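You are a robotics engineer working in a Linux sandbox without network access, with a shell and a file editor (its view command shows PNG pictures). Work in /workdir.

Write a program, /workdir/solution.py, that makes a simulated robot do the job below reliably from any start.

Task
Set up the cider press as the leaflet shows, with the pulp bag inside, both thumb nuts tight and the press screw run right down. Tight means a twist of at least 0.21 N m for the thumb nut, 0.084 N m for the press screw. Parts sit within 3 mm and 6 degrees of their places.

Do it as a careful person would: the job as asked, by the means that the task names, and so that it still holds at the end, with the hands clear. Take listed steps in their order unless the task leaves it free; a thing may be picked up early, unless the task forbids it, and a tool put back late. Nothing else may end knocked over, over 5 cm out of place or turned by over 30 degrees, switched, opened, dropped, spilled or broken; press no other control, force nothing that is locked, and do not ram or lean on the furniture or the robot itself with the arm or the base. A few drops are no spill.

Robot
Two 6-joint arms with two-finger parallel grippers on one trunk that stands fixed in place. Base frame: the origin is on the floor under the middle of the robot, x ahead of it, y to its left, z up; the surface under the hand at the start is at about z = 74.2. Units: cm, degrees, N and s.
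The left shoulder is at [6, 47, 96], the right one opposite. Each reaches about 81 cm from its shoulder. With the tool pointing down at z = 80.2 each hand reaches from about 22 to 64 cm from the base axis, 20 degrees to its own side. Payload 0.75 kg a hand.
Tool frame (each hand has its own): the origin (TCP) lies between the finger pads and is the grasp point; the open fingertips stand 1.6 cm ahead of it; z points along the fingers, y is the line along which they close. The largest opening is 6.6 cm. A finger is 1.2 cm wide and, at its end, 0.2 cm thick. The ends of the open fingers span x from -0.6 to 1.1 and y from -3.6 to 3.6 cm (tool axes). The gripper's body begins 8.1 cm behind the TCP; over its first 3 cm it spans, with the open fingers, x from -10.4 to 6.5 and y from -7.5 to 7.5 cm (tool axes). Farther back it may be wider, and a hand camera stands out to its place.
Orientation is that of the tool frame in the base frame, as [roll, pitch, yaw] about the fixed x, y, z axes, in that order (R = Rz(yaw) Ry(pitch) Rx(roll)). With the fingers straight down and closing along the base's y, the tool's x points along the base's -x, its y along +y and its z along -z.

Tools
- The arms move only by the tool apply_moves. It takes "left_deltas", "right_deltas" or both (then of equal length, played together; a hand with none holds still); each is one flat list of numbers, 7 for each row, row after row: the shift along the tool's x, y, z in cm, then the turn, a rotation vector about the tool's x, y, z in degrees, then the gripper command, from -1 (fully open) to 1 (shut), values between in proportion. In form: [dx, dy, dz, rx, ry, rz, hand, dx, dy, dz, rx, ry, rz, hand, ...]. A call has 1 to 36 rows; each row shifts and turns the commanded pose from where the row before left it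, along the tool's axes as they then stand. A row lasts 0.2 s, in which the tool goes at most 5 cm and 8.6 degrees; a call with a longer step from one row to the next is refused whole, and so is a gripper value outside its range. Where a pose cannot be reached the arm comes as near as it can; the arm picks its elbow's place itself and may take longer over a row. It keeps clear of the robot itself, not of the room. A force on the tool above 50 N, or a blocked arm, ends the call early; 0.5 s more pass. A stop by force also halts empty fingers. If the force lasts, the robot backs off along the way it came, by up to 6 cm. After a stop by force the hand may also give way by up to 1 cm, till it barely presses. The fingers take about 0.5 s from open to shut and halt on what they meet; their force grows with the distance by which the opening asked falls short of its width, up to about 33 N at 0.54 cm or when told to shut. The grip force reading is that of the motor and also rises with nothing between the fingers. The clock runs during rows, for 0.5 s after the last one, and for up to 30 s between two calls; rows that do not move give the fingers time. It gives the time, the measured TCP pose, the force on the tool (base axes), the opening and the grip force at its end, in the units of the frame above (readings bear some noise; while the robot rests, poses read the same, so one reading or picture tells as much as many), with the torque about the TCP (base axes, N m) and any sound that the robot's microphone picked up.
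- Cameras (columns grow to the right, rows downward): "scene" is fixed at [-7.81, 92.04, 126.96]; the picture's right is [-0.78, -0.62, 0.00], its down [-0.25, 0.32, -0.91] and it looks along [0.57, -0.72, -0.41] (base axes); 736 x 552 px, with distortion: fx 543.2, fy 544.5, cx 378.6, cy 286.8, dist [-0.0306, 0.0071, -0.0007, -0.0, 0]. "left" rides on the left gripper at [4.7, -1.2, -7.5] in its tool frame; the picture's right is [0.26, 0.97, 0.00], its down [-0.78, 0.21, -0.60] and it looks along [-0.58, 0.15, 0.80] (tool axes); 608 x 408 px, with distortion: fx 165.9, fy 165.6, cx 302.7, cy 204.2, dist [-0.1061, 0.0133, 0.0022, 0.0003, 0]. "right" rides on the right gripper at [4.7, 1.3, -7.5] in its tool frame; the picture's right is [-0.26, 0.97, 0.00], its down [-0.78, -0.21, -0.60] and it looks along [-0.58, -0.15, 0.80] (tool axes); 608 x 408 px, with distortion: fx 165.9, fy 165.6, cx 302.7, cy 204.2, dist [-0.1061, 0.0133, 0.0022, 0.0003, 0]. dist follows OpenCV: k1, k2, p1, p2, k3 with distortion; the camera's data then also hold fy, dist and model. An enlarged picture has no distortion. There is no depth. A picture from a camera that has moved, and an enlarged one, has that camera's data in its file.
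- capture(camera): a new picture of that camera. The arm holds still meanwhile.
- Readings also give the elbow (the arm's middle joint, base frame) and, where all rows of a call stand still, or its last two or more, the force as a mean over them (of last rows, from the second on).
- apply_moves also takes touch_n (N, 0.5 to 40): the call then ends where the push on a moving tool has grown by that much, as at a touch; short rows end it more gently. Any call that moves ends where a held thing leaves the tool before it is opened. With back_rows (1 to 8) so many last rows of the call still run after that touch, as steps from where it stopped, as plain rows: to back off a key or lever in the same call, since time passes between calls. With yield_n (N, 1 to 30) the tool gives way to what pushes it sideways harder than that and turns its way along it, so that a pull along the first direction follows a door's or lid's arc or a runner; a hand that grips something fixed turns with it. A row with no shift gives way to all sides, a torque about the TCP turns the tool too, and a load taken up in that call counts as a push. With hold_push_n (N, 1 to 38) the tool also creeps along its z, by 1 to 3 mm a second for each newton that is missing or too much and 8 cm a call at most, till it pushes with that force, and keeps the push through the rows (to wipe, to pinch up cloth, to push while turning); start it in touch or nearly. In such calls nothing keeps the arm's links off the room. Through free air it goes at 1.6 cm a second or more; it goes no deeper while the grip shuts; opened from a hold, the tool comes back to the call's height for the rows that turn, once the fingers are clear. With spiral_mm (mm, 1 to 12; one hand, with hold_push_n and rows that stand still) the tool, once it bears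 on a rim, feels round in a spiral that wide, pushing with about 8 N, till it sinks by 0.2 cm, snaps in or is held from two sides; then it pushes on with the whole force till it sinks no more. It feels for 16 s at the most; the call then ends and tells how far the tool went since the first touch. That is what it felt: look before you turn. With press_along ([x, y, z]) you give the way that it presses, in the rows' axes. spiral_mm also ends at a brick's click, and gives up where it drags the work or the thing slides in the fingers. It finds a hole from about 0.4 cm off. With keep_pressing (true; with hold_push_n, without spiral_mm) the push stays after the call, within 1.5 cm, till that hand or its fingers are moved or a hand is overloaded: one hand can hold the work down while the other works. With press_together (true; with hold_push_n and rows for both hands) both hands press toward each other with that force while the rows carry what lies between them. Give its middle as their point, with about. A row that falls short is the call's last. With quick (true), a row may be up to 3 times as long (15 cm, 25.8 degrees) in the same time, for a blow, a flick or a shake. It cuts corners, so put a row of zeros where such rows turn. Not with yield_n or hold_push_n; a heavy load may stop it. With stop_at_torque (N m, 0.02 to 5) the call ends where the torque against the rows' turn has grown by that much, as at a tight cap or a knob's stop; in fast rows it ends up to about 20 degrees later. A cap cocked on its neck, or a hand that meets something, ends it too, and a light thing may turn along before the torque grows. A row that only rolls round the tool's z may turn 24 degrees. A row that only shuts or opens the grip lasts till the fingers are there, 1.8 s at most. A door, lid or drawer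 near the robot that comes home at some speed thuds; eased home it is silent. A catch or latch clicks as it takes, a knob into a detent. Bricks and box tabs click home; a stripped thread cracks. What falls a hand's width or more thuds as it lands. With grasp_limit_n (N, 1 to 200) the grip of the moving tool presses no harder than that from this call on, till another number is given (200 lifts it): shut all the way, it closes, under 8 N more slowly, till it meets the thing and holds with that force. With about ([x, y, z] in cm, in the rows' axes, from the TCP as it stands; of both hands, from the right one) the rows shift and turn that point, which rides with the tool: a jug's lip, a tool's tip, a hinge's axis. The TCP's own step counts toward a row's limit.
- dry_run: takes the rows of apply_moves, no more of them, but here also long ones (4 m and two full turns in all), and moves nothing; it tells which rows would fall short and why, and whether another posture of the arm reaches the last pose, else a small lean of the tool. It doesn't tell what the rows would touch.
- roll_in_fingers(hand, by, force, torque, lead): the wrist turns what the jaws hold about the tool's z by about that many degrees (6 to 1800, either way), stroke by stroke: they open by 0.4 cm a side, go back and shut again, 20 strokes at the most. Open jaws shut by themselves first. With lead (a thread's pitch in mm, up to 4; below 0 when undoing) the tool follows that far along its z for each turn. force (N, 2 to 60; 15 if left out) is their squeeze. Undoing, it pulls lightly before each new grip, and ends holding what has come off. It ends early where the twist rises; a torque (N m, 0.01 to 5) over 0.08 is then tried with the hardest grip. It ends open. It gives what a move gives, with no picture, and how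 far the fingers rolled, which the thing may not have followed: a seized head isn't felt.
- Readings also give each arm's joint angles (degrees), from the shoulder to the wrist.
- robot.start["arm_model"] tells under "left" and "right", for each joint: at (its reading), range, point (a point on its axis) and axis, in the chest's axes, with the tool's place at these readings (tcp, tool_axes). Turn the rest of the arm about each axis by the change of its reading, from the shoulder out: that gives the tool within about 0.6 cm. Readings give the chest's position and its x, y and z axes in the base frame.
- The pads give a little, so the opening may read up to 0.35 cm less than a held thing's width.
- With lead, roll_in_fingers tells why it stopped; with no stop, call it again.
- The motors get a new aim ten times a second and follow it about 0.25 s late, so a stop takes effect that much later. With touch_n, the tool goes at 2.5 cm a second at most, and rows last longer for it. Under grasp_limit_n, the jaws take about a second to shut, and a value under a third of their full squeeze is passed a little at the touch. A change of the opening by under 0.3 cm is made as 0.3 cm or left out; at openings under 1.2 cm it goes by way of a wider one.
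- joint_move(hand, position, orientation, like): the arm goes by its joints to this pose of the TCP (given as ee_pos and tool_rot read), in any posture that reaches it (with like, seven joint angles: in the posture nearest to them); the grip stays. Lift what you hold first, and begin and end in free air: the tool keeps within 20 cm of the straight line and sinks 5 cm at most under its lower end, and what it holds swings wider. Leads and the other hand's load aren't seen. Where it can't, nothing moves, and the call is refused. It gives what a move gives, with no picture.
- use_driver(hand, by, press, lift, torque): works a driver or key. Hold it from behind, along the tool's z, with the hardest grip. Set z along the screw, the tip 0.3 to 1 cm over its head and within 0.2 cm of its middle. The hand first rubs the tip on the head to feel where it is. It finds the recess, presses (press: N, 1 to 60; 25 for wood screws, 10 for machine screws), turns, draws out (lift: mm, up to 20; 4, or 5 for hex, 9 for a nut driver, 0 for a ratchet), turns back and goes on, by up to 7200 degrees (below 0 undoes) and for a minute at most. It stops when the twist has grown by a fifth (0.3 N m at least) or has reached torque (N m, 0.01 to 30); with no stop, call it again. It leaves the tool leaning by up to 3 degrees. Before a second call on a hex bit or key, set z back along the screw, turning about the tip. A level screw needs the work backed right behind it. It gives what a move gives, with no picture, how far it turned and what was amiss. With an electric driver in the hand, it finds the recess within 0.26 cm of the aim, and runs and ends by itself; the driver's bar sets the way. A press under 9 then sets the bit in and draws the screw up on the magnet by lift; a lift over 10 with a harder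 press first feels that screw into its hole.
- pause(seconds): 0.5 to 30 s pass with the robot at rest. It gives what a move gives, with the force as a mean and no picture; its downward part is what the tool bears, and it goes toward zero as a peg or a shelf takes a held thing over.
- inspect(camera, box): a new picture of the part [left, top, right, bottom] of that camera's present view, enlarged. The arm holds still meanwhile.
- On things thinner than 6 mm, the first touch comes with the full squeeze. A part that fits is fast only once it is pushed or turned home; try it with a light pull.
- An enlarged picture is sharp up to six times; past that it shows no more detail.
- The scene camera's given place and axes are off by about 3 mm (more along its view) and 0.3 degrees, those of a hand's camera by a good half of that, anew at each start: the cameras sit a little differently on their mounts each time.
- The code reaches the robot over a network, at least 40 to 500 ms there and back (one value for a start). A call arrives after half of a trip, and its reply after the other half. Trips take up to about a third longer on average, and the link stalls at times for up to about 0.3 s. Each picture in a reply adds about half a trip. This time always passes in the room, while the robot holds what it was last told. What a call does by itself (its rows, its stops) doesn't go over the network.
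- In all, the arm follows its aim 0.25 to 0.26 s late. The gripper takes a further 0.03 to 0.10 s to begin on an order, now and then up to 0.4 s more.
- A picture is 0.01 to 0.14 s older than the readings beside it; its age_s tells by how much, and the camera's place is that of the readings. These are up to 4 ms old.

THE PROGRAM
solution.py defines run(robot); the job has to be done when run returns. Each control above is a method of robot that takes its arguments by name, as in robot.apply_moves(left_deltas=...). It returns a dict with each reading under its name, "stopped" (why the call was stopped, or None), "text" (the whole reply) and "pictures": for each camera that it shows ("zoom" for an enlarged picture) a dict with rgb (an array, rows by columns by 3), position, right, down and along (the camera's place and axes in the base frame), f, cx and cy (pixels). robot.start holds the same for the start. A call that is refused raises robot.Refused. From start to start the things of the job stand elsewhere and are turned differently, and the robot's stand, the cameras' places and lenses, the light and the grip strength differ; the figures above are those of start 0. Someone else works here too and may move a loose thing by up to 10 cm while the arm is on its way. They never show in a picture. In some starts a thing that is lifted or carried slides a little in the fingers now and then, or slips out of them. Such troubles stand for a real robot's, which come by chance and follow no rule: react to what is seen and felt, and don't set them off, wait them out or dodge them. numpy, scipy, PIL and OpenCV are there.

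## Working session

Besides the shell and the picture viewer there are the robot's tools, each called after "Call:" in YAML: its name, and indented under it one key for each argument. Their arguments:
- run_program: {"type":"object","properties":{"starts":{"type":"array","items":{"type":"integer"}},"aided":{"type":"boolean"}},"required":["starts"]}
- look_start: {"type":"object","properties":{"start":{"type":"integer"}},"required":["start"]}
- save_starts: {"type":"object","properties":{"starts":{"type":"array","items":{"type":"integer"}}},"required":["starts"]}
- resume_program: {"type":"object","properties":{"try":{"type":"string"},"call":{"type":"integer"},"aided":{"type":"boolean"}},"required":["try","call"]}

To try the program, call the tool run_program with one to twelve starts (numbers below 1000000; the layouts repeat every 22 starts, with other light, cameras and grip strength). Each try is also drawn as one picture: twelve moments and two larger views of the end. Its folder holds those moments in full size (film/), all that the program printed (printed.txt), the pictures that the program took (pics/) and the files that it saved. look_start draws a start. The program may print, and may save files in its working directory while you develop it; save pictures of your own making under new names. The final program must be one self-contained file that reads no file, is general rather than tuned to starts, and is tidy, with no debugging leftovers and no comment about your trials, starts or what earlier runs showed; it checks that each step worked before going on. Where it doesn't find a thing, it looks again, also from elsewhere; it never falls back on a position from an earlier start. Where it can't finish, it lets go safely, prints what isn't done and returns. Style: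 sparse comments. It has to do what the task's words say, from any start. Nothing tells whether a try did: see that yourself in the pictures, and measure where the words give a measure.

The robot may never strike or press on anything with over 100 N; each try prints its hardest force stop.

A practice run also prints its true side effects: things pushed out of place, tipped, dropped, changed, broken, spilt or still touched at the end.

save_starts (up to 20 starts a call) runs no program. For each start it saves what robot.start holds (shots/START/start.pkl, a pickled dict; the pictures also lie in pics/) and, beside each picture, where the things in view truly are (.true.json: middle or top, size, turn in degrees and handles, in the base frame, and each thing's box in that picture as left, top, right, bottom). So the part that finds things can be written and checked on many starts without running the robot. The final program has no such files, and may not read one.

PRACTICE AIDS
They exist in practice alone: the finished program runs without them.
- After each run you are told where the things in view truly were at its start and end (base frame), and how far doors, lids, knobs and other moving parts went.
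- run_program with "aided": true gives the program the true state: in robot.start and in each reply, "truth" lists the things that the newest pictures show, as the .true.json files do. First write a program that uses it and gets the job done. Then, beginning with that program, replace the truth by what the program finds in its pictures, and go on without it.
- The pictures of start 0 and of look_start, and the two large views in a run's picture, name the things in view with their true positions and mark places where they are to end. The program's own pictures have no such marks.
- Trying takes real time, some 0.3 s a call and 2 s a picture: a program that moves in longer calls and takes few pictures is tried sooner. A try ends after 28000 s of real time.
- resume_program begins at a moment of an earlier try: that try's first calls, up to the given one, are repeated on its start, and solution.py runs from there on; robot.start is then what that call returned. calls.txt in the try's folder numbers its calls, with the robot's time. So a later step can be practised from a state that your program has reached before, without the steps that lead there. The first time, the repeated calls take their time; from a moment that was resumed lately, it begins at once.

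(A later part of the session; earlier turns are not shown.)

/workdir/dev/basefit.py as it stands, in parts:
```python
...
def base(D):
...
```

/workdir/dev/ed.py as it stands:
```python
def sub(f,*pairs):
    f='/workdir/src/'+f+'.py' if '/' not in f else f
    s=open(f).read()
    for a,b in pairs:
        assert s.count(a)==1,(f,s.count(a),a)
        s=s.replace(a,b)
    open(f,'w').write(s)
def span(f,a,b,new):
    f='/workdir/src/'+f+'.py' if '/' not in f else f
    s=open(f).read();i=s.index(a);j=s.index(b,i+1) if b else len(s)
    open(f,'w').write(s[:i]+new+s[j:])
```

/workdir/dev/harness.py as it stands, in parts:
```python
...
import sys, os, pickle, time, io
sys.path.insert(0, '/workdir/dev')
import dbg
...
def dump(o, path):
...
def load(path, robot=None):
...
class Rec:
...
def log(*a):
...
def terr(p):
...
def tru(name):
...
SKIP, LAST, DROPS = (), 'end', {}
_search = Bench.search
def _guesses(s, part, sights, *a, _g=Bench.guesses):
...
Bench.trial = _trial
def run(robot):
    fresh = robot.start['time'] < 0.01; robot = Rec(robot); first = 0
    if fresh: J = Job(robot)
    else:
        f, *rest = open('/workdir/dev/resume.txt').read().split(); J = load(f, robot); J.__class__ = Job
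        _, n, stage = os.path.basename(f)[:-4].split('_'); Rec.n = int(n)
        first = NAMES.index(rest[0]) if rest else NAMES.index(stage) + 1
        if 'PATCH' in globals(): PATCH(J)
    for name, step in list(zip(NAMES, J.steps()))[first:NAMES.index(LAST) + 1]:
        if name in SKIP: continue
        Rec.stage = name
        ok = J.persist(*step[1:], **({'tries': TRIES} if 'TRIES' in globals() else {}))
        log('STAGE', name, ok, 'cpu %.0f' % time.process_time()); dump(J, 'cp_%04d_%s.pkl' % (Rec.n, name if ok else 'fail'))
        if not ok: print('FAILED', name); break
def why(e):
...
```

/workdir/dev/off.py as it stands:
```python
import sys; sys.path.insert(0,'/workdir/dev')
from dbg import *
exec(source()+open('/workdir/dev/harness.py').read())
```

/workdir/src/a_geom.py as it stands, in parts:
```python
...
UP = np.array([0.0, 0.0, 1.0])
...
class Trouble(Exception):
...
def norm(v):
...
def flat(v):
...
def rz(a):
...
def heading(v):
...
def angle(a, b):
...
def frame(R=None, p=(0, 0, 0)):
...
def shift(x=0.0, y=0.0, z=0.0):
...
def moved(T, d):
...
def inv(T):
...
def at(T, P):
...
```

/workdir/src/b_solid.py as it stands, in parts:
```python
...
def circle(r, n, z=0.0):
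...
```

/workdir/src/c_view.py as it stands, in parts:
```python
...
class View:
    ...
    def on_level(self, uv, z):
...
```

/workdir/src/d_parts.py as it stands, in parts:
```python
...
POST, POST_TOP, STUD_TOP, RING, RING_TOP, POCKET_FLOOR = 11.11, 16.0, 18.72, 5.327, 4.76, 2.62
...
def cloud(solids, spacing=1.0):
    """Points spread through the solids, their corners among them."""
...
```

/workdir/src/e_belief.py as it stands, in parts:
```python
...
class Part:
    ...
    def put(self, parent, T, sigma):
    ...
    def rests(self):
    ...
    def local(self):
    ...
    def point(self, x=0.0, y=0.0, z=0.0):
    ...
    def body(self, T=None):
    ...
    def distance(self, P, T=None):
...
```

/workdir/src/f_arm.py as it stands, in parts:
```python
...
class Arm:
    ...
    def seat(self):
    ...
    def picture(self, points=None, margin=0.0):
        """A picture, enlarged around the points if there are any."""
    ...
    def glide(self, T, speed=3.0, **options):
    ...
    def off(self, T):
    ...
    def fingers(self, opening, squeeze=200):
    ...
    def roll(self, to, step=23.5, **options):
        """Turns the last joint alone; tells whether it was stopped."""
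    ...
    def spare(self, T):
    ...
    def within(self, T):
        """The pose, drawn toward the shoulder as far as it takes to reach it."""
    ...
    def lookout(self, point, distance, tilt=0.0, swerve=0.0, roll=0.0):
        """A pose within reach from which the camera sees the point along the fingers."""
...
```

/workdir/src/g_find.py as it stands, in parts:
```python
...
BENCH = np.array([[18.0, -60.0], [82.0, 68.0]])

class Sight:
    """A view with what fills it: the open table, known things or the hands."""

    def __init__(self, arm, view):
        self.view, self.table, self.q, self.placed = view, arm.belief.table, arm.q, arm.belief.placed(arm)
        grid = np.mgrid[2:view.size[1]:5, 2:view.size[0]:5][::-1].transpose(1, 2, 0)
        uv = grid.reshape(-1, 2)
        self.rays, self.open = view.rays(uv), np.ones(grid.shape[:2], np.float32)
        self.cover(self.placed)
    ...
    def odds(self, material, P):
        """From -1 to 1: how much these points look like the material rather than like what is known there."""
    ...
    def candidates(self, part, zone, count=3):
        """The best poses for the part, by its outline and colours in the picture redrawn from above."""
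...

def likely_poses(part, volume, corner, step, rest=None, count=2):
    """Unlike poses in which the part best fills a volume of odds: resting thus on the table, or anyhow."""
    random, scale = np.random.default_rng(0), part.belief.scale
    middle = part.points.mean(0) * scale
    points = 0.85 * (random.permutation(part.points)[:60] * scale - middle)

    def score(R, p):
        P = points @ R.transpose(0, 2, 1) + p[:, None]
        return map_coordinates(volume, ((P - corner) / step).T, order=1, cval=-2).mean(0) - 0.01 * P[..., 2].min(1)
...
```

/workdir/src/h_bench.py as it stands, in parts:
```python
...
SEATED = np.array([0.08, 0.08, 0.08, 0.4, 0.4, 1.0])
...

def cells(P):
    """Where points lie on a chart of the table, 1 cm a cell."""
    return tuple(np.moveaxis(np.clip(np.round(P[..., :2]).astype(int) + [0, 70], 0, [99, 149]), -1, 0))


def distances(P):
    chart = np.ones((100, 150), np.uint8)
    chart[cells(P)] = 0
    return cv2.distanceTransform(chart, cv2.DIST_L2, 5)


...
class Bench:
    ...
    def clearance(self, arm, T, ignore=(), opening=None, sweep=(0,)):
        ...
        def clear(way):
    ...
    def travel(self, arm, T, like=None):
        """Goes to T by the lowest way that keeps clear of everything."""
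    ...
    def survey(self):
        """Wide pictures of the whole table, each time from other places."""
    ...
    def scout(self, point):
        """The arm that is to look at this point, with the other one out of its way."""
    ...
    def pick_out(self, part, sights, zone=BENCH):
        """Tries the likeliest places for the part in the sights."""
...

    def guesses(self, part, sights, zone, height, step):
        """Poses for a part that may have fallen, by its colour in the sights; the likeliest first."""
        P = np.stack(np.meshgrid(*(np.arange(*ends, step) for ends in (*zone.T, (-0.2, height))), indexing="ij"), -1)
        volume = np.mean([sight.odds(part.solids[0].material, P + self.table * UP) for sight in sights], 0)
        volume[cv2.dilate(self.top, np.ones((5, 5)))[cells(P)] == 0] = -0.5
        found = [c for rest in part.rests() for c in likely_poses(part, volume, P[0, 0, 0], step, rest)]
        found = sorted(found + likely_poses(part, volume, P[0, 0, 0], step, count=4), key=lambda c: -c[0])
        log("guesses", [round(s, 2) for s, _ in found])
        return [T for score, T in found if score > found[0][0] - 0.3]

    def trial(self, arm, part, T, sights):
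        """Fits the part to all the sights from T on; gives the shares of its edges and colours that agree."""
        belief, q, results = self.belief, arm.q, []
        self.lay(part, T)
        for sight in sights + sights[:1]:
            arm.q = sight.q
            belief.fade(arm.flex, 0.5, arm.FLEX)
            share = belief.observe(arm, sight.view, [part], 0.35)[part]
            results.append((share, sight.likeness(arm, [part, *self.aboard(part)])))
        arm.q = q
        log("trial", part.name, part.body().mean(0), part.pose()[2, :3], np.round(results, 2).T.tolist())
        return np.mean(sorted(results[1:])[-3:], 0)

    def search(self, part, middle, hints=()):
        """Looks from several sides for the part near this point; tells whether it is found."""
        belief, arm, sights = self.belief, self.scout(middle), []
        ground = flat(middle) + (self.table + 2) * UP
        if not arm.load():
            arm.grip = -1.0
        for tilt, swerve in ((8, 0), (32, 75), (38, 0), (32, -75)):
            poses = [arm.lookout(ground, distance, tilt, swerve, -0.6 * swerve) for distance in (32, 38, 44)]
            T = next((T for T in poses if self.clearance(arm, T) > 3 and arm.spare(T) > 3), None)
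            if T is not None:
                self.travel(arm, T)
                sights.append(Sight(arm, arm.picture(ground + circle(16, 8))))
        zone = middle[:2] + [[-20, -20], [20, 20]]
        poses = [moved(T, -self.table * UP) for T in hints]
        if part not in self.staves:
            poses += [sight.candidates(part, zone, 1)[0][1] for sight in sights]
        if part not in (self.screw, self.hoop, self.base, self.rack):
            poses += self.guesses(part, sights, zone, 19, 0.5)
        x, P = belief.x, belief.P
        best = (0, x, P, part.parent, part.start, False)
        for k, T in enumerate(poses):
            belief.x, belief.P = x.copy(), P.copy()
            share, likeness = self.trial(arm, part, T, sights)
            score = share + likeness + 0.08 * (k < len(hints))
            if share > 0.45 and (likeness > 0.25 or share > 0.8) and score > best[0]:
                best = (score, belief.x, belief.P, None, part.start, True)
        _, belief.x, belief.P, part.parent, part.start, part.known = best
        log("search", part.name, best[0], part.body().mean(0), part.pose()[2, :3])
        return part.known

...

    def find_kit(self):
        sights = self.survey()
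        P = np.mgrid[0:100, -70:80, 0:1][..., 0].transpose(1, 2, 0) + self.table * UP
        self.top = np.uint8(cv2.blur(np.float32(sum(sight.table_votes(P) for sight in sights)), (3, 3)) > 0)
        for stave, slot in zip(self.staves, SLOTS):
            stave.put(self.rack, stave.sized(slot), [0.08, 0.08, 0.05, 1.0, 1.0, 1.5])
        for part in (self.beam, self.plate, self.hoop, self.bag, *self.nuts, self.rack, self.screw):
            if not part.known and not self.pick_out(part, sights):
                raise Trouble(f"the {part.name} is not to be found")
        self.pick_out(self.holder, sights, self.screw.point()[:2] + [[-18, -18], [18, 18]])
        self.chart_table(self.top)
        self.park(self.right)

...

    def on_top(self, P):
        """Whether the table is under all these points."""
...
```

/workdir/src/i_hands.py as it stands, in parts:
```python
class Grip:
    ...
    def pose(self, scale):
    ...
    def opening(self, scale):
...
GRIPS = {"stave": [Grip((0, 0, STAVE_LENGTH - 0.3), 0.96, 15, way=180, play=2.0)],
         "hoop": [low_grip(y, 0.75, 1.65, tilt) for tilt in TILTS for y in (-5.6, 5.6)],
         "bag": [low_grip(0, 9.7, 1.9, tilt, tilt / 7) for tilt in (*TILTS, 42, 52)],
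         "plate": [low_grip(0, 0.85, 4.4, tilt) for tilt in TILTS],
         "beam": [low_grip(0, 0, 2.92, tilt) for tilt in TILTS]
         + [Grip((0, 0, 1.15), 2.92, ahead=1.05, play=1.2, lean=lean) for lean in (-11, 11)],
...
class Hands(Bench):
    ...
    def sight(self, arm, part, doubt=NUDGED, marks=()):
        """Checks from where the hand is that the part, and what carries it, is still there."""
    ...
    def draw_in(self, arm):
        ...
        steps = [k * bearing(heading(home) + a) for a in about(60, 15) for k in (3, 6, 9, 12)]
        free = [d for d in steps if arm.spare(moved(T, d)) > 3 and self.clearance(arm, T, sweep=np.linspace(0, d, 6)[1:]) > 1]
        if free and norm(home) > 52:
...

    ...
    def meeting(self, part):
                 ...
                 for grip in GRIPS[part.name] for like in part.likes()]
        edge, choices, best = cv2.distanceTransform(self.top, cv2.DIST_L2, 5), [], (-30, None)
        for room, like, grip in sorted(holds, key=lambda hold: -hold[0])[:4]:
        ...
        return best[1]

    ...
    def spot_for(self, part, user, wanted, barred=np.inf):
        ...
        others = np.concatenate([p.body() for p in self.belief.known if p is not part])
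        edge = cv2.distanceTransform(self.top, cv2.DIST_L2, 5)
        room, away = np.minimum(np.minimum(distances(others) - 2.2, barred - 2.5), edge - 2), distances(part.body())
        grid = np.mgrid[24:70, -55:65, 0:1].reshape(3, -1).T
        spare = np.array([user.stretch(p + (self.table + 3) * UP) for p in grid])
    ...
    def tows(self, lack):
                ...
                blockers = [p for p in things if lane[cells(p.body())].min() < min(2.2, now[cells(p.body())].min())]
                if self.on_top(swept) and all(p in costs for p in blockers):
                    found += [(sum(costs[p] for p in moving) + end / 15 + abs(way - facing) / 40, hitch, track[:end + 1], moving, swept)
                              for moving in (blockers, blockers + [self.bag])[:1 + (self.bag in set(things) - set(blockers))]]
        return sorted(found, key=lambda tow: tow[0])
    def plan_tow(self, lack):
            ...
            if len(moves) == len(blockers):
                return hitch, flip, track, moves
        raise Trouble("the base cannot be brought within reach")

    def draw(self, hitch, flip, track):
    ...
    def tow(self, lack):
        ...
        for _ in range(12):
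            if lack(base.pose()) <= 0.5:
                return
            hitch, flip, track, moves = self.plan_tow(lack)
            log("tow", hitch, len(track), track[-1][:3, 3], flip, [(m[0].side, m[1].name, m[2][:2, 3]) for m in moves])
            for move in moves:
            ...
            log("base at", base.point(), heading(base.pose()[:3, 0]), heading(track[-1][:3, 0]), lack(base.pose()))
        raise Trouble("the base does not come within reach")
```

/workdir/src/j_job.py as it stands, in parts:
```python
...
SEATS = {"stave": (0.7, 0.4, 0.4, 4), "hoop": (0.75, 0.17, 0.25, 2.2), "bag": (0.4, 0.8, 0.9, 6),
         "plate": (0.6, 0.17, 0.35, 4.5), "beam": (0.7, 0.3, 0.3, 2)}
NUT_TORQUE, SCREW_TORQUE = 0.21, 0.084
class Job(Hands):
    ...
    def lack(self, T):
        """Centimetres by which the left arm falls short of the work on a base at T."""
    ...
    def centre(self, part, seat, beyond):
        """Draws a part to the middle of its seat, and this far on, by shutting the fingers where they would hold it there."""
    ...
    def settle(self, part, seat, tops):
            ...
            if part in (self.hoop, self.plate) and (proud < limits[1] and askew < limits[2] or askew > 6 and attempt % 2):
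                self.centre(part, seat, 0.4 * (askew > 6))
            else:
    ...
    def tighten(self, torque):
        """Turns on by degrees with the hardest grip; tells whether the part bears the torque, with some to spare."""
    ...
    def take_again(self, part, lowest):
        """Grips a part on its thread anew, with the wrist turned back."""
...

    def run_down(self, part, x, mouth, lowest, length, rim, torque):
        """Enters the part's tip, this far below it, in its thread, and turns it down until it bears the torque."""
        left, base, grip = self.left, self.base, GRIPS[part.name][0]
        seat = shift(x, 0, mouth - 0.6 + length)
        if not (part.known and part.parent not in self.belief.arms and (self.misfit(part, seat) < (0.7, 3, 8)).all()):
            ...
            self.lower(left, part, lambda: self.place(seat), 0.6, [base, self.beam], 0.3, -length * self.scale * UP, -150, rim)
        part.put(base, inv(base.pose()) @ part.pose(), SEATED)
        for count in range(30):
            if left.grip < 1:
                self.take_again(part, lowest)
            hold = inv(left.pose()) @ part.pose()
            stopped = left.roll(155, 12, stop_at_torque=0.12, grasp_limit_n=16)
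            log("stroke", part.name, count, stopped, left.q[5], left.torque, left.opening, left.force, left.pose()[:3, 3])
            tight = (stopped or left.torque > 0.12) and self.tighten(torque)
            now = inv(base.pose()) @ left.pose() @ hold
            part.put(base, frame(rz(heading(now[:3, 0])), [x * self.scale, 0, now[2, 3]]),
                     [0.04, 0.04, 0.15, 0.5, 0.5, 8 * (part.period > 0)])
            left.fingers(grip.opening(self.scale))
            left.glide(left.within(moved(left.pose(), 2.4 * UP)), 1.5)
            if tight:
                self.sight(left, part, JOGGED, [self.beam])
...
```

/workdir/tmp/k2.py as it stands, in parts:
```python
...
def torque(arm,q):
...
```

```bash
cd /workdir && export OMP_NUM_THREADS=1 OPENBLAS_NUM_THREADS=1; cat > tmp/e1.py <<'E'
import sys; sys.path.insert(0,'/workdir/dev')
from ed import *
span('g_find','def likely_poses',None,'''class Haze:
    """How much each spot over a zone of the table looks like each of a part's materials, in several sights."""

    def __init__(self, part, sights, top, zone, height, step):
        P = np.stack(np.meshgrid(*(np.arange(*ends, step) for ends in (*zone.T, (-0.2, height))), indexing="ij"), -1)
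        self.part, self.corner, self.step, self.random = part, P[0, 0, 0], step, np.random.default_rng(0)
        self.middle, self.layers = part.body(np.eye(4)).mean(0), []
        for material in dict.fromkeys(solid.material for solid in part.solids):
            volume = np.mean([sight.odds(material, P + sight.table * UP) for sight in sights], 0)
            volume[cv2.dilate(top, np.ones((5, 5)))[cells(P)] == 0] = -0.5
            points = np.concatenate([self.core(solid) for solid in part.solids if solid.material == material])
            self.layers.append((volume, self.random.permutation(points)[:60] * part.belief.scale - self.middle, len(points) ** 0.5))

    @staticmethod
    def core(solid):
        P = cloud([solid])
        P = 0.85 * P + 0.15 * P.mean(0)
        return P[solid.distance(P) < 0]

    def scores(self, R, p):
        clouds = [points @ R.transpose(0, 2, 1) + p[:, None] for _, points, _ in self.layers]
        fills = [map_coordinates(volume, ((P - self.corner) / self.step).T, order=1, cval=-2).mean(0)
                 for (volume, _, _), P in zip(self.layers, clouds)]
        return np.average(fills, 0, [weight for _, _, weight in self.layers]) - 0.01 * clouds[0][..., 2].min(1)

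    def score(self, T):
        return self.scores(T[None, :3, :3], at(T, [self.middle]))[0]

    def likely_poses(self, rest=None, count=2):
        """Unlike poses in which the part fills the haze best: resting thus on the table, or anyhow."""
        part, random, (volume, points, _) = self.part, self.random, self.layers[0]
        seeds = np.transpose(np.unravel_index(random.choice(np.argsort(volume, None)[-1500:], 6000), volume.shape))
        if rest is None:
            R, free = Rotation.from_quat(random.normal(size=(6000, 4))).as_matrix(), np.ones(6)
        else:
            R, free = Rotation.from_rotvec(random.uniform(0, 2 * np.pi, (6000, 1)) * UP).as_matrix() @ rest[:3, :3], [1, 1, 0, 0, 0, 1]
        p = seeds * self.step + self.corner - np.einsum("nij,nj->ni", R, random.choice(points, 6000))
        if rest is not None:
            p[:, 2] = at(rest, self.middle)[2]
        best = self.scores(R, p)
        for size, kept in zip(np.geomspace(1.2, 0.12, 150), np.geomspace(500, 60, 150)):
            order = np.argsort(-best)[:int(kept)]
            R, p, best = R[order], p[order], best[order]
            d = random.normal(0, size, (len(p), 6)) * free * (random.random((len(p), 6)) < 0.6)
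            turned, shifted = Rotation.from_rotvec(0.3 * d[:, 3:]).as_matrix() @ R, p + d[:, :3]
            new = self.scores(turned, shifted)
            R[new > best], p[new > best], best = turned[new > best], shifted[new > best], np.maximum(new, best)
        found = []
        for k in np.argsort(-best):
            T = frame(R[k], p[k] - R[k] @ self.middle)
            if len(found) < count and all(max(part.distance([P], E) for P in part.body(T)[::3]) > 0.4 for _, E in found):
                found.append((best[k], T))
        return found

    def guesses(self):
        """Poses over the table for a part that may have fallen; the likeliest first."""
        found = [c for rest in self.part.rests() for c in self.likely_poses(rest)] + self.likely_poses(count=4)
        found.sort(key=lambda c: -c[0])
        log("guesses", [round(float(s), 2) for s, _ in found])
        return [T for score, T in found if score > found[0][0] - 0.3]
''')
span('h_bench','def cells(P)','def distances','')
sub('g_find',('class Sight:','''def cells(P):
    """Where points lie on a chart of the table, 1 cm a cell."""
    return tuple(np.moveaxis(np.clip(np.round(P[..., :2]).astype(int) + [0, 70], 0, [99, 149]), -1, 0))


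class Sight:'''))
span('h_bench','    def guesses','    def trial','')
span('h_bench','    def search','    def find_kit','''    def identify(self, arm, part, sights, middle, hints=()):
        """Puts the part at the pose near this point that agrees best with the sights, if any does."""
        belief, zone = self.belief, middle[:2] + [[-20, -20], [20, 20]]
        haze = part not in (self.base, self.rack) and Haze(part, sights, self.top, zone, middle[2] - self.table + 17, 0.5)
        poses = [moved(T, -self.table * UP) for T in hints] + (haze.guesses() if haze else [])
        if part not in self.staves:
            poses += [sight.candidates(part, zone, 1)[0][1] for sight in sights]
        x, P = belief.x, belief.P
        best = (-np.inf, x, P, part.parent, part.start, False)
        for k, T in enumerate(poses):
            belief.x, belief.P = x.copy(), P.copy()
            share, likeness = self.trial(arm, part, T, sights)
            score = share + likeness + 0.08 * (k < len(hints)) + (haze and 0.5 * max(haze.score(part.local()), 0))
            log("score", score, haze and haze.score(part.local()))
            if share > 0.45 and (likeness > 0.25 or share > 0.8) and score > best[0]:
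                best = (score, belief.x, belief.P, None, part.start, True)
        _, belief.x, belief.P, part.parent, part.start, part.known = best
        log("search", part.name, best[0], part.body().mean(0), part.pose()[2, :3])

    def search(self, part, middle, hints=()):
        """Looks from several sides for the part near this point; tells whether it is found."""
        arm, sights = self.scout(middle), []
        if not arm.load():
            arm.grip = -1.0
        for tilt, swerve in ((8, 0), (32, 75), (38, 0), (32, -75)):
            poses = [arm.lookout(middle, distance, tilt, swerve, -0.6 * swerve) for distance in (32, 38, 44)]
            T = next((T for T in poses if self.clearance(arm, T) > 3 and arm.spare(T) > 3), None)
            if T is not None:
                self.travel(arm, T)
                sights.append(Sight(arm, arm.picture(middle + circle(16, 8))))
        if sights:
            self.identify(arm, part, sights, middle, hints)
        return part.known

    def find_again(self, part, hints=()):
        """Looks for a part that is not where it was: around that place and on top of the press, then all over the table."""
        low, top, hints = (self.table + 2) * UP, self.base.point(z=POST_TOP), [part.pose(), *hints]
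        places = [flat(part.body().mean(0)) + low]
        if norm(flat(places[0] - top)) < 20 and part is not self.base:
            places.insert(part.parent is not self.base or part.point()[2] < self.table + 10, top)
        if any(self.search(part, place, hints) for place in places):
            return
        sights, tried = self.survey(), []
        if part not in self.staves and self.pick_out(part, sights):
            return
        for T in Haze(part, sights, self.top, BENCH, 9, 0.7).guesses() if part not in (self.base, self.rack) else ():
            middle = flat(part.body(T).mean(0)) + low
            if len(tried) < 3 and all(norm(middle - p) > 8 for p in tried):
                tried.append(middle)
                if self.search(part, middle):
                    return
        raise Trouble(f"the {part.name} is not to be found")

''')
span('/workdir/dev/harness.py','_search = Bench.search','def run(robot)','''def _identify(s, arm, part, sights, middle, hints=(), _g=Bench.identify):
    if SAVE: dump((s, arm, part, sights, middle, hints, Rec.truth), 'id_%04d_%s.pkl' % (Rec.n, part.name))
    r = _g(s, arm, part, sights, middle, hints); log('found', part.name, part.known and terr(part)); return r
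Bench.identify = _identify
def _survey(s, _g=Bench.survey):
    r = _g(s)
    if SAVE and s.surveys > 1: dump((s, r, Rec.truth), 'sv_%04d.pkl' % Rec.n)
    return r
Bench.survey = _survey
def _trial(s, arm, part, T, sights, _t=Bench.trial):
    _depth[0] += 1
    try: r = _t(s, arm, part, T, sights)
    finally: _depth[0] -= 1
    log('     trial', terr(part)); return r
Bench.trial = _trial
''')
E
python3 tmp/e1.py; cat > dev/reg.py <<'E'
import sys; sys.path.insert(0,'/workdir/dev')
import off
from off import *
import glob
quiet = '-v' not in sys.argv
L=[]
if quiet: off.log=lambda *a: L.append(a)
for f in [a for a in sys.argv[1:] if a!='-v']:
    L.clear(); t=time.process_time()
    try:
        if '/tr_' in f:
            J,arm,part,T,sights,truth=load(f); v=sights[0].view
            middle=np.r_[v.on_level([v.size/2],J.table+2)[0]]
            hints=[moved(T,J.table*UP)]
        else: J,arm,part,sights,middle,hints,truth=load(f)
    except Exception as e: print(f,'unloadable',e); continue
    Rec.truth=truth
    J.identify(arm,part,sights,middle,hints)
    s=[a for a in L if a[0]=='search']; sc=sorted([round(float(a[1]),2) for a in L if a[0]=='score'])[::-1]
    print(f[5:].replace('_start','s').replace('/tr_',':')[:-4], part.known, sc[:3], part.body().mean(0).round(1) if part.known else '', terr(part) if part.known else [t[0] for t in tru(part.name)][:1], 'g', [a[1][:2] for a in L if a[0]=='guesses'],'%.0fs'%(time.process_time()-t),flush=True)
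E
(python3 dev/reg.py $(ls runs/021*/tr_* runs/023_start{1,33,8}/tr_*) > tmp/r1.txt 2>&1 &  python3 dev/reg.py $(ls runs/022*/tr_* runs/023_start10/tr_*) > tmp/r2.txt 2>&1; wait); cat tmp/r1.txt tmp/r2.txt | sed 's/  */ /g' | cut -c1-170
```

```text
021s1:0185_rack False [0.67, 0.38] [] g [] 1s
021s1:0599_stave True [1.87, 1.72, 1.61] [ 48. -31.2 73.6] TE[-0.96 -0.01 0.19] tilt 90/90 g [[0.96, 0.96]] 4s
021s3:0544_base True [1.61, 1.04, 0.85] [39.2 12.4 77.8] TE[-0.57 -0.42 -0.33] tilt 0/0 g [] 4s
021s3:0555_stave True [1.41, 1.19, 1.11] [54.1 11.9 77. ] TE[-0.31 0.27 -0.81] tilt 109/68 g [[0.9, 0.89]] 4s
021s4:0110_nut True [2.14, 2.14, 2.13] [ 39.2 -16.3 75.4] g [[0.83, 0.82]] 4s
021s4:0648_stave True [1.8, 1.39, 1.17] [28.2 22.2 74.8] TE[ 0.23 -0.42 0.01] tilt 90/90 g [[0.66, 0.66]] 4s
021s4:0657_stave True [1.84, 1.84, 1.82] [27.4 22.6 75.2] TE[ 0.22 -0.39 0.36] tilt 90/85 g [[0.9, 0.9]] 3s
021s5:0969_base True [1.44, 1.18, 1.03] [34.8 11.4 76.6] TE[-0.77 -0.17 -0.03] tilt 0/0 g [] 4s
021s6:0348_stave True [1.78, 1.77, 1.71] [44.3 8.7 78.5] TE[-0.41 0.27 0.27] tilt 90/90 g [[0.81, 0.81]] 3s
021s6:0360_stave True [2.03, 1.83, 1.79] [44.4 8.6 77.5] TE[-0.34 0.25 0.19] tilt 90/91 g [[0.9, 0.9]] 4s
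021s9:0142_plate True [2.2, 2.2, 2.2] [42.6 24.3 74.3] TE[-0.69 0.08 0.32] tilt 0/1 g [[0.71, 0.71]] 5s
021s9:0912_plate True [2.15, 2.11, 2.1] [40.7 29.7 74.3] TE[-0.31 -0.27 0.3 ] tilt 0/1 g [[0.64, 0.64]] 5s
021s9:1150_screw True [1.36, 1.36, 1.28] [ 68. -12.5 74.3] g [[0.18, 0.18]] 4s
023s1:0713_plate True [2.15, 2.14, 2.14] [48.9 41.1 74.2] TE[-0.81 0.08 0.09] tilt 0/1 g [[0.84, 0.84]] 6s
023s1:0735_plate True [2.12, 2.11, 2.11] [47.7 40.8 74.2] TE[-0.73 0. 0.07] tilt 0/1 g [[0.82, 0.82]] 5s
023s1:0920_nut True [1.94, 1.86, 1.86] [41. 37. 74.2] TE[-0.95 -0.08 0.15] tilt 0/0 g [[0.85, 0.84]] 3s
023s33:0436_stave True [1.93, 1.72, 1.72] [33.5 -8.4 74.4] TE[-0.05 0.04 0.28] tilt 90/90 g [[0.96, 0.95]] 4s
023s8:0710_nut True [1.98, 1.93, 1.84] [45.2 32.2 75. ] TE[-0.67 -0.27 0.22] tilt 0/0 g [[0.85, 0.85]] 4s
023s8:1010_screw True [1.2, 1.01, 0.97] [ 35.8 -16.1 78.2] g [[0.22, 0.22]] 6s
023s8:1044_screw False [1.17, 1.04, 1.01] [] g [[0.27, 0.27]] 4s
023s8:1052_screw True [1.69, 1.55, 1.55] [ 35.6 -15.9 77.8] g [[0.65, 0.65]] 7s
023s8:1062_screw True [1.76, 1.58, 1.45] [ 35.8 -15.8 77.8] g [[0.62, 0.62]] 5s
023s8:1099_screw False [1.13, 1.06, 0.97] [] g [[0.26, 0.25]] 4s
023s8:1107_screw True [1.58, 1.42, 1.42] [ 35.7 -15.8 77.8] g [[0.64, 0.63]] 7s
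023s8:1115_screw False [0.96, 0.72, 0.65] [] g [[0.08, 0.08]] 3s
023s8:1144_screw False [1.03, 1.02, 1.01] [] g [[0.27, 0.26]] 4s
023s8:1152_screw True [1.59, 1.55, 1.55] [ 35.7 -15.8 77.8] g [[0.63, 0.63]] 6s
022s0:0957_plate True [1.51, 1.09, 1.08] [42.9 20.1 87.4] TE[-0.77 0.93 0.18] tilt 0/3 g [[0.28, 0.27]] 5s
022s11:0687_bag True [1.01, 0.89, 0.86] [33.1 14.5 81.7] TE[-0.71 0.07 -1.93] tilt 0/170 g [[-0.02, -0.03]] 10s
022s11:0699_bag True [0.86, 0.84, 0.82] [33.2 14.5 82.4] TE[-0.68 -0.28 0.77] tilt 0/10 g [[-0.02, -0.02]] 10s
022s11:0710_bag True [0.94, 0.88, 0.87] [35.6 13.7 78.8] TE[ 1.02 -1.49 -3.88] tilt 0/90 g [[-0.03, -0.03]] 10s
022s4:0874_hoop False [0.94, 0.84, 0.81] [array([38. , 12. , 89.3])] g [[0.15, 0.15]] 6s
022s4:0903_hoop False [1.26, 1.21, 1.21] [array([38. , 12. , 89.3])] g [[0.37, 0.37]] 3s
022s4:0911_hoop False [0.72, 0.71, 0.67] [array([38. , 12. , 89.3])] g [[0.04, 0.04]] 5s
022s4:0934_hoop False [1.15, 1.14, 1.06] [array([38. , 12. , 89.3])] g [[0.32, 0.3]] 3s
022s4:0942_hoop False [0.75, 0.67, 0.65] [array([38. , 12. , 89.3])] g [[-0.0, -0.0]] 7s
022s4:0950_hoop False [0.69, 0.68, 0.67] [array([38. , 12. , 89.3])] g [[0.04, 0.03]] 5s
022s4:0971_hoop False [0.97, 0.96, 0.94] [array([38. , 12. , 89.3])] g [[0.3, 0.3]] 3s
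022s4:0979_hoop True [0.9, 0.89, 0.86] [37.5 11.6 88.3] TE[-0.65 -0.37 -1.12] tilt 21/133 g [[0.08, 0.08]] 7s
022s4:0986_hoop False [0.71, 0.69, 0.67] [array([38. , 12. , 89.3])] g [[0.04, 0.03]] 5s
022s4:1007_hoop False [1.14, 1.06, 1.05] [array([38. , 12. , 89.3])] g [[0.28, 0.28]] 3s
022s4:1015_hoop True [1.44, 1.43, 0.83] [37.9 11.6 89. ] TE[ 0. -0.38 -0.14] tilt 21/20 g [[0.18, 0.17]] 6s
022s5:0098_nut True [1.62, 1.56, 1.52] [26.2 10.8 74.3] TE[-0.72 -0.17 0.03] tilt 0/173 g [[0.46, 0.43]] 3s
<string>:1118: RuntimeWarning: Mean of empty slice.
numpy/_core/_methods.py:136: RuntimeWarning: invalid value encountered in d
 ret = um.true_divide(
022s5:0668_beam False [nan, nan, nan] [array([28.6, 36.8, 74.4])] g [[nan, nan]] 5s
022s5:0779_nut True [1.19, 0.87, 0.53] [31.8 0.5 92. ] TE[-0.36 -0.49 -0.01] tilt 0/8 g [[-0.18, -0.19]] 3s
022s6:0689_hoop True [1.83, 1.82, 1.82] [41.9 13.2 87.3] TE[-0.31 0.14 0.14] tilt 8/8 g [[0.34, 0.33]] 5s
022s6:0813_bag True [1.2, 1.18, 1.15] [41. 13.3 85.9] TE[-0.31 -0.11 -2.37] tilt 2/178 g [[0.11, 0.11]] 10s
022s6:0830_bag True [1.22, 1.19, 1.17] [41.2 12.4 85.9] TE[ 0.11 -1.05 -2.35] tilt 1/166 g [[0.11, 0.11]] 10s
022s9:0130_plate True [2.22, 2.21, 2.21] [42.6 30.5 74.4] TE[-0.75 0.03 0.37] tilt 0/1 g [[0.75, 0.75]] 5s
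022s9:0357_stave True [1.57, 1.56, 1.56] [40.1 -7.8 75. ] TE[-0.37 0.19 0.38] tilt 90/91 g [[0.72, 0.72]] 3s
023s10:0747_beam False [nan, nan, nan] [array([42.2, 59.2, 74.5])] g [[nan, nan]] 4s
023s10:1448_screw False [0.68, 0.51, 0.49] [] g [[-0.17, -0.17]] 6s
023s10:1479_screw False [0.76, 0.76, 0.73] [] g [[0.08, 0.08]] 4s
023s10:1486_screw True [1.12, 1.12, 0.91] [82.9 13.8 79.3] g [[-0.08, -0.08]] 3s
023s10:1523_screw False [0.71, 0.64, 0.62] [] g [[0.05, 0.05]] 4s
```

```bash
cd /workdir && export OMP_NUM_THREADS=1 OPENBLAS_NUM_THREADS=1; cat > tmp/e2.py <<'E'
import sys; sys.path.insert(0,'/workdir/dev')
from ed import *
sub('g_find',('''        P = cloud([solid])
        P = 0.85 * P + 0.15 * P.mean(0)
''','''        P = 0.85 * cloud([solid]) + 0.15 * at(solid.T, solid.points).mean(0)
'''),("return [T for score, T in found if score > found[0][0] - 0.3]","return [T for score, T in found if score > max(found[0][0] - 0.3, 0) and not (self.part.heavy and T[2, 2] < -0.4)]"))
sub('h_bench',('''            score = share + likeness + 0.08 * (k < len(hints)) + (haze and 0.5 * max(haze.score(part.local()), 0))
            log("score", score, haze and haze.score(part.local()))
            if share > 0.45 and (likeness > 0.25 or share > 0.8) and score > best[0]:
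''','''            fill, hinted = haze and haze.score(part.local()), k < len(hints)
            score = share + likeness + 0.5 * max(fill, 0) + 0.08 * hinted
            log("score", score, fill)
            if share > 0.45 and (likeness > 0.25 and (hinted or fill >= 0) or share > 0.8) and score > best[0]:
'''))
sub('i_hands',("sweep=np.linspace(0, d, 6)[1:]) > 1]","sweep=np.linspace(0, d, 6)[1:]) > 0.6]"),
("""                if self.on_top(swept) and all(p in costs for p in blockers):
                    found += [(sum(costs[p] for p in moving) + end / 15 + abs(way - facing) / 40, hitch, track[:end + 1], moving, swept)
""","""                cost = end / 15 + abs(way - facing) / 40 + 0.3 * max(15 - self.inland()[cells(track[end][:3, 3])], 0)
                if self.top[cells(swept[swept[:, 2] < self.table + 1])].mean() > 0.995 and all(p in costs for p in blockers):
                    found += [(cost + sum(costs[p] for p in moving), hitch, track[:end + 1], moving, swept)
"""),
("edge, choices, best = cv2.distanceTransform(self.top, cv2.DIST_L2, 5), [], (-30, None)","edge, choices, best = self.inland(), [], (-30, None)"),
("""        edge = cv2.distanceTransform(self.top, cv2.DIST_L2, 5)
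        room, away = np.minimum(np.minimum(distances(others) - 2.2, barred - 2.5), edge - 2), distances(part.body())
""","""        room, away = np.minimum(np.minimum(distances(others) - 2.2, barred - 2.5), self.inland() - 2), distances(part.body())
"""),
("""                return hitch, flip, track, moves
        raise Trouble("the base cannot be brought within reach")
""","""                return hitch, flip, track, moves
        return None
"""),
("""            if lack(base.pose()) <= 0.5:
                return
            hitch, flip, track, moves = self.plan_tow(lack)
""","""            plan = lack(base.pose()) > 0.5 and (self.plan_tow(lack) or self.plan_tow(lambda T: lack(T) - 0.6 * lack(base.pose())))
            if not plan:
                break
            hitch, flip, track, moves = plan
"""),
("""        raise Trouble("the base does not come within reach")""","""        if lack(base.pose()) > 2:
            raise Trouble("the base does not come within reach")"""))
span('h_bench','    def on_top',None,'''    def inland(self):
        """A chart of how far it is to the edge of the free table."""
        return cv2.distanceTransform(self.top, cv2.DIST_L2, 5)
''')
sub('j_job',("self.centre(part, seat, 0.4 * (askew > 6))","self.centre(part, seat, 0.4 if askew > 6 else 0.2 * (part is self.hoop))"),
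('''        part.put(base, inv(base.pose()) @ part.pose(), SEATED)
        for count in range(30):
            if left.grip < 1:
                self.take_again(part, lowest)
            hold = inv(left.pose()) @ part.pose()
            stopped = left.roll(155, 12, stop_at_torque=0.12, grasp_limit_n=16)
            log("stroke", part.name, count, stopped, left.q[5], left.torque, left.opening, left.force, left.pose()[:3, 3])
            tight = (stopped or left.torque > 0.12) and self.tighten(torque)
            now = inv(base.pose()) @ left.pose() @ hold
            part.put(base, frame(rz(heading(now[:3, 0])), [x * self.scale, 0, now[2, 3]]),
                     [0.04, 0.04, 0.15, 0.5, 0.5, 8 * (part.period > 0)])
            left.fingers(grip.opening(self.scale))
            left.glide(left.within(moved(left.pose(), 2.4 * UP)), 1.5)
''','''            if part in self.nuts and angle(left.pose()[:3, 2], -UP) > 3:
                log("regrip", angle(left.pose()[:3, 2], -UP))
                self.leave_on_thread(part, x, part.pose())
        part.put(base, inv(base.pose()) @ part.pose(), SEATED)
        binds = 0
        for count in range(30):
            if left.grip < 1:
                self.take_again(part, lowest)
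            hold, high = inv(left.pose()) @ part.pose(), part.local()[2, 3] / self.scale > (lowest + seat[2, 3]) / 2 + 0.15
            stopped = left.roll(155, 12, stop_at_torque=0.12, grasp_limit_n=16) or left.torque > 0.12
            log("stroke", part.name, count, stopped, high, left.q[5], left.torque, left.opening, left.force, left.pose()[:3, 3])
            if stopped and high and binds < 3:
                stopped, binds = False, binds + 1
                left.roll(-165, 12)
            tight = stopped and self.tighten(torque)
            self.leave_on_thread(part, x, left.pose() @ hold)
'''),
("left, base, grip = self.left, self.base, GRIPS[part.name][0]\n        seat = shift(x, 0, mouth - 0.6 + length)","left, base, seat = self.left, self.base, shift(x, 0, mouth - 0.6 + length)"),
('''    def run_down(''','''    def leave_on_thread(self, part, x, T):
        left, T = self.left, inv(self.base.pose()) @ T
        part.put(self.base, frame(rz(heading(T[:3, 0])), [x * self.scale, 0, T[2, 3]]), [0.04, 0.04, 0.2, 0.5, 0.5, 8 * (part.period > 0)])
        left.fingers(GRIPS[part.name][0].opening(self.scale))
        left.glide(left.within(moved(left.pose(), 2.4 * UP)), 1.5)

    def run_down('''),
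('''turns it down until it bears the torque."""''','''turns it down until it bears the torque.

        A part that binds while it is still high is cocked, and is backed off."""'''))
E
python3 tmp/e2.py; grep -n "on_top" src/*; python3 dev/reg.py runs/023_start10/tr_0747* runs/022_start5/tr_0668* runs/022_start6/tr_08* runs/022_start11/tr_* runs/022_start4/tr_1015* runs/023_start10/tr_1486* runs/021_start9/tr_1150* 2>&1 | sed 's/  */ /g' | cut -c1-170;  python3 dev/reg.py -v runs/023_start10/tr_0747* | grep -a "score\|TE" | sed 's/.*tilt//; s/.*score//' | tr '\n' ' ' | sed 's/\([0-9]\.[0-9][0-9]\)[0-9]*/\1/g'
```

```text
023s10:0747_beam True [1.89, 1.89, 1.88] [41.8 59. 74.7] TE[-0.43 -0.27 0.27] tilt 0/0 g [[0.58, 0.58]] 7s
022s5:0668_beam True [2.0, 1.99, 1.99] [27.9 36.5 74.7] TE[-0.81 -0.29 0.31] tilt 0/0 g [[0.66, 0.65]] 6s
022s6:0813_bag True [1.17, 0.63, 0.47] [41.3 12.8 86.5] TE[-0.14 -0.41 0.18] tilt 2/16 g [[0.11, 0.11]] 7s
022s6:0830_bag False [0.6, 0.46, 0.34] [array([41.2, 13.3, 87.3])] g [[0.11, 0.11]] 7s
022s11:0687_bag True [0.86, 0.43, 0.37] [33.2 14.5 82.4] TE[-0.75 -0.24 0.82] tilt 0/8 g [[-0.02, -0.02]] 8s
022s11:0699_bag True [0.84, 0.51, 0.42] [33.2 14.5 82.4] TE[-0.68 -0.28 0.77] tilt 0/10 g [[-0.02, -0.03]] 7s
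022s11:0710_bag True [0.88, 0.42, 0.38] [33. 14.5 82.6] TE[-0.85 -0.16 1.02] tilt 0/4 g [[-0.02, -0.02]] 8s
022s4:1015_hoop True [1.45, 1.4, 1.11] [38. 11.7 89. ] TE[ 0.01 -0.38 -0.12] tilt 21/20 g [[0.17, 0.17]] 5s
023s10:1486_screw False [0.86, 0.59, 0.52] [] g [[-0.09, -0.11]] 3s
Traceback (most recent call last):
 File "/workdir/dev/reg.py", line 18, in <module>
 J.identify(arm,part,sights,middle,hints)
 ~~~~~~~~~~^^^^^^^^^^^^^^^^^^^^^^^^^^^^^^
 File "<string>", line 2318, in _identify
 File "<string>", line 1400, in identify
 File "<string>", line 1155, in guesses
AttributeError: 'Part' object has no attribute 'heavy'
 0/17  0.81 -0.07  0/123  1.11 0.12  0/101  1.05 0.03  0/0  1.87 0.56  0/0  1.89 0.55  0/101  0.88 -0.17  0/90  1.06 0.37  0/180  1.80 0.42  0/0  1.88 0.56  0/0  1.88 0.54  0/0  1.87 0.57  0/0  0/0 g [] 7s 
```

```bash
cd /workdir && export OMP_NUM_THREADS=1 OPENBLAS_NUM_THREADS=1; cat > tmp/e3.py <<'E'
import sys; sys.path.insert(0,'/workdir/dev')
from ed import *
sub('h_bench',("score = share + likeness + 0.5 * max(fill, 0) + 0.08 * hinted","score = share + likeness + 0.5 * max(fill, 0) + 0.08 * hinted + 0.1 * (part.pose()[2, 2] > 0.9)"))
sub('j_job',('"beam": (0.7, 0.3, 0.3, 2)','"beam": (0.8, 0.3, 0.3, 2)'))
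E
python3 tmp/e3.py; cat tmp/t3.py; cat dev/fake.py | head -80; grep -a "INJECT" runs/0*/log.txt | sed 's/runs.//; s/_start/s/; s/.log.txt//' | cut -c1-90
```

```text
exec(open('/workdir/dev/fake.py').read())
import traceback
_r=Arm.roll
def roll(s,to,step=23.5,**o):_r(s,to,step,**o);s.cnt=getattr(s,'cnt',0)+bool(o);return bool(o) and s.cnt%3==0
Arm.roll=roll
for n in map(int,sys.argv[1:]):
    J,F=kit(n);LOG.clear();t0=time.time()
    J.tighten=lambda t:True
    for name,(_,f,*a) in list(zip(NAMES,J.steps()))[2:]:
        Rec.stage=name
        try:f(*a)
        except Trouble as e:print('TROUBLE',name,e,[x.name for x in traceback.extract_tb(e.__traceback__)][1:],why(e));break
        if name=='tow':cv2.imwrite(f'/workdir/tmp/c{n:02d}.png',chart(J,3,title=str(n)));print(n,'tow t %.0f cpu %.0f'%(F.t,time.time()-t0),[l[1] for l in LOG if l[0]=='grip'])
    print(n,'t %.0f cpu %.0f flips %d'%(F.t,time.time()-t0,getattr(F,'flips',0)),' '.join('%s%s%.0f%s'%(l[1][:2],l[2][0].upper(),-l[3],'*'*l[4]) for l in LOG if l[0]=='fetch'),[round(l[1],2) for l in LOG if l[0]=='tight way'],flush=True)
"""Kinematic stand-in for the robot: catches planning faults offline."""
exec(open('/workdir/dev/off.py').read())
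import types
class Fake:
    is_robot=True
    def __init__(s):s.t=0;s.n=0;s.worst=(9,'')
    def bind(s,J):
        s.J=J;s.cmd={a.side:a.fk(a.command) for a in J.belief.arms};s.q={a.side:a.q.copy() for a in J.belief.arms};s.op={a.side:a.opening for a in J.belief.arms}
    def reply(s):
        r=dict(stopped=None,text='',time=s.t);Rec.t=s.t;Rec.n=s.n
        for a in s.J.belief.arms:
            T=a.fk(s.q[a.side]);r[a.side+'_ee_pos']=T[:3,3];r[a.side+'_joint angles']=np.insert(s.q[a.side],2,0);r[a.side+'_tool_rot']=Rotation.from_matrix(T[:3,:3]).as_euler('xyz',degrees=True)
            r[a.side+'_opening']=s.op[a.side];r[a.side+'_wrist_force']=[0,0,0];r[a.side+'_moment']=[0,0,0]
        return r
    def apply_moves(s,**k):
        s.n+=1;s.t+=.8
        for a in s.J.belief.arms:
            rows=np.reshape(k.get(a.side+'_deltas',[]),(-1,7));assert len(rows)<=36
            for r in rows:
                assert norm(r[:3])<=5 and (norm(r[3:6])<=8.6 or norm(r[3:5])==0 and abs(r[5])<=24),r
                s.t+=.2;s.cmd[a.side]=s.cmd[a.side]@frame(turn(r[3:6]),r[:3]);c=min((a.ik(s.cmd[a.side],f) for f in (0,1)),key=lambda c:norm(c-s.q[a.side]))-a.SAG
                s.q[a.side]=np.clip(s.q[a.side],c-a.PLAY,c+a.PLAY)
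                assert a.room(c)>-13,('joint limit',a.side,c)
                if r[6]<1:s.op[a.side]=3.3*(1-r[6])
                elif not a.load():
                    f=sys._getframe(1)
                    while f and 'width' not in f.f_locals:f=f.f_back
                    s.op[a.side]=f.f_locals['width']*s.J.scale-.2 if f else 1.33
        return s.reply()
    def roll_in_fingers(s,**k):
        s.n+=1;s.t+=10;r=s.reply();r['text']='twist reached';return r
    def joint_move(s,hand,position,orientation,like):
        a=getattr(s.J,hand);s.n+=1;s.t+=2;s.flips=getattr(s,'flips',0)+1
        s.cmd[hand]=frame(Rotation.from_euler('xyz',orientation,degrees=True).as_matrix(),position);s.q[hand]=a.ik(s.cmd[hand],like[5]<0)-a.SAG;return s.reply()
    def pause(s,**k):return s.reply()
def picture(arm,points=None,margin=0):arm.robot.t+=.3;arm.robot.n+=1;return arm.wide
Arm.picture=picture
Belief.observe=lambda s,arm,view,parts,needed=.4:dict.fromkeys(parts,.9)
Arm.follow=_fol
Sight.__init__=lambda *a:None;Sight.likeness=lambda *a:.6
LOG=[]
def log(*a):
    LOG.append(a)
    if a[0]=='tight way':print(Rec.stage,sys._getframe(2).f_code.co_name,why2(sys._getframe(1).f_locals))
def kit(n):
    f=[x for x in sorted(glob.glob(f'/workdir/runs/*_start{n}/cp_*_kit.pkl')) if '021_start1/' not in x]
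    if not f:return None
    F=Fake();J=load(f[-1],F);J.__class__=Job;F.bind(J)
    if not hasattr(J,'back'):J.chart_table(J.top)
    for p in J.belief.parts:p.heavy=p.name=='bag'
    for a in J.belief.arms:a.senses=np.ones(6)
    if not hasattr(J,'failures'):
        J.failures,J.friction,J.surveys=dict.fromkeys(J.staves,0),.03,1
        for p in J.belief.parts:
            p.two_ended=p.name in('stave','nut');p.solids=globals()[p.name+'_solids']();p.points=cloud(p.solids)
            if p.name in('stave','screw'):p.period=180
            if p.name=='stave':p.level=STAVE_LENGTH
    return J,F
def chart(J,k=4,extra=(),title=''):
    im=cv2.resize(np.dstack([J.top*70+150]*3).astype(np.uint8),None,fx=k,fy=k,interpolation=cv2.INTER_NEAREST)
    px=lambda P:np.int32((np.asarray(P)[...,1::-1]+[70.5,.5])*k)
    col=dict(base=(0,90,0),rack=(0,50,100),stave=(0,150,220),hoop=(120,120,120),bag=(0,200,200),plate=(60,140,0),beam=(0,0,220),nut=(0,120,255),screw=(200,0,200),holder=(0,0,90))
    for p in J.belief.parts:
        if p.known:
            for s in p.solids:cv2.fillConvexPoly(im,cv2.convexHull(px(at(p.pose(),at(s.T,s.points)*J.scale))),col[p.name])
    for T in extra:
        for s in J.base.solids[2:6:3]:cv2.polylines(im,[cv2.convexHull(px(at(T,at(s.T,s.points)*J.scale)))],True,(255,0,0),1)
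    for a in J.belief.arms:cv2.circle(im,tuple(px(a.shoulder).tolist()),51*k,(255,120,0),1)
    im=np.ascontiguousarray(im[10*k:85*k,15*k:145*k][::-1,::-1]);cv2.putText(im,title,(5,20),0,.7,(0,0,0),2);return im
```

```bash
cd /workdir && export OMP_NUM_THREADS=1 OPENBLAS_NUM_THREADS=1; sed -i "s/        if not ok: print('FAILED', name); break/        if not ok:\n            print('FAILED', name)\n            if not DROPS or name in NAMES[:3] or not J.persist(J.free_hands, tries=1): break/" dev/harness.py; (python3 tmp/t3.py 0 1 2 3 4 5 > tmp/r1.txt 2>&1 & python3 tmp/t3.py 6 7 8 9 10 11 > tmp/r2.txt 2>&1; wait); cat tmp/r1.txt tmp/r2.txt | cut -c1-200; python3 dev/mont.py 4 390 tmp/c{00,01,02,03,04,05,06,07,08,09,10,11}.png
```

```text
0 tow t 157 cpu 5 ['nut', 'nut', 'beam', 'plate']
s1 lower best -0.4; start [ 35.   3. 104.] base 5.7/5.7 room 32 [-53.  25.  60. -12.  80.  26.]; end [50. 17. 92.] stave 1.1/1.1 room 27 [-27.  42.  54. -20.  86. 107.]; mid [50. 18. 94.] stave 0.8/0.
s9 lower best -0.5; start [44. -2. 89.] rack 2.2/2.2 room 12 [-48.  52.  39. -15.  75.  39.]; end [44. 16. 92.] stave 0.6/0.6 room 40 [-39.  20.  91.  -2.  52. -16.]; mid [44. 16. 93.] stave 0.6/0.6 r
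0 t 1290 cpu 27 flips 0 stR1 stR1 stR1 stR1 stR1 stR1 stR1 stR1 stL0 stL3 hoL1 baL1 plL1 beL2 nuL1 nuL2 scR2 [np.float64(-0.38), np.float64(-0.47)]
1 tow t 138 cpu 4 ['nut', 'nut', 'beam']
1 t 1347 cpu 26 flips 6 stR0 stR0 stR0 stR0 stR1 stR1 stR1 stR1 stR1 stR1 hoL1 baL0 plL0 beL3 nuL1 nuL1 scR2 []
2 tow t 106 cpu 5 ['nut', 'nut']
2 t 1296 cpu 26 flips 4 stR0 stR0 stR0 stR0 stR0 stR1 stR0 stR1 stR1 stR1 hoL1 baL0 plL1 beL2 nuL1 nuL1 scR5 []
3 tow t 169 cpu 5 ['nut', 'nut', 'beam', 'plate']
3 t 1384 cpu 25 flips 2 stR0 stR0 stR0 stR0 stR0 stR0 stR0 stR0 stR0 stR0 hoL1 baL1 plL0 beL1 nuL1 nuL1 scR3 []
4 tow t 181 cpu 6 ['nut', 'nut', 'beam', 'plate']
s0 pick best -0.4; start [ 26. -35. 109.] stave 19.4/8.0 room 32 [ 30. -25. 108.   2.  94.  29.]; end [ 28. -54.  90.] stave 3.0/3.0 room 19 [ -46.   18.  121.   36.   94. -156.]; mid [ 33. -54.  90.]
s1 pick best -0.5; start [ 36. -13. 101.] base 8.2/8.2 room 40 [  26.    9.  108. -108.  -65.   70.]; end [ 36. -54.  90.] stave 2.4/2.4 room 27 [ -37.   25.  108.   43.   95. -148.]; mid [ 38. -51.  
4 t 1402 cpu 27 flips 2 stR0 stR0 stR0 stR0 stR0 stR0 stR1 stR0 stR1 stR0 hoL1 baL1 plL0 beL2 nuL1 nuL1 scR2 [np.float64(-0.43), np.float64(-0.52)]
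5 tow t 136 cpu 6 ['nut', 'nut', 'plate']
5 t 1352 cpu 27 flips 2 stR2 stR1 stR0 stR0 stR0 stR0 stR0 stR0 stR0 stR0 hoL1 baL0 plL0 beL2 nuL2 nuL1 scR1 []
6 tow t 102 cpu 4 ['nut', 'nut']
6 t 1299 cpu 22 flips 4 stR0 stR0 stR0 stR0 stR0 stR1 stR0 stR1 stR0 stR1 hoL1 baL0 plL1 beL2 nuL2 nuL1 scR1 []
7 tow t 135 cpu 5 ['nut', 'nut', 'beam']
7 t 1344 cpu 25 flips 4 stR0 stR0 stR0 stR0 stR0 stR1 stR0 stR1 stR1 stR1 hoL1 baL0 plL1 beL1 nuL1 nuL1 scR2 []
8 tow t 136 cpu 5 ['nut', 'nut', 'plate']
8 t 1341 cpu 26 flips 2 stR1 stR1 stR1 stR1 stR1 stR1 stR1 stR1 stR1 stR1 hoL1 baL0 plL0 beL2 nuL1 nuL1 scR5 []
9 tow t 105 cpu 4 ['nut', 'nut']
9 t 1349 cpu 24 flips 2 stR0 stR0 stR0 stR0 stR0 stR1 stR0 stR1 stR1 stR1 hoL1 baL0 plL1 beL2 nuL1 nuL2 scR137* scR2 []
10 tow t 192 cpu 7 ['nut', 'nut', 'beam', 'plate', 'nut']
s9 lower best -0.4; start [ 35.   3. 103.] base 2.0/2.0 room 35 [-54.  25.  62.  -7.  80.  26.]; end [37. 11. 92.] stave 0.6/0.6 room 42 [-51.  18.  94.   7.  54. -28.]; mid [37. 11. 96.] stave 0.6/0.
10 t 1420 cpu 29 flips 4 stR0 stR0 stR0 stR0 stR0 stR0 stR0 stR0 stR0 stR0 hoL1 baL1 plL0 beL1 nuL1 nuL2 scR2 [np.float64(-0.4)]
11 tow t 142 cpu 5 ['nut', 'nut', 'plate']
11 t 1362 cpu 27 flips 4 stR0 stR0 stR0 stR0 stR0 stR0 stR0 stR0 stR0 stR0 hoL1 baL0 plL1 beL2 nuL1 nuL1 scR2 []
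```

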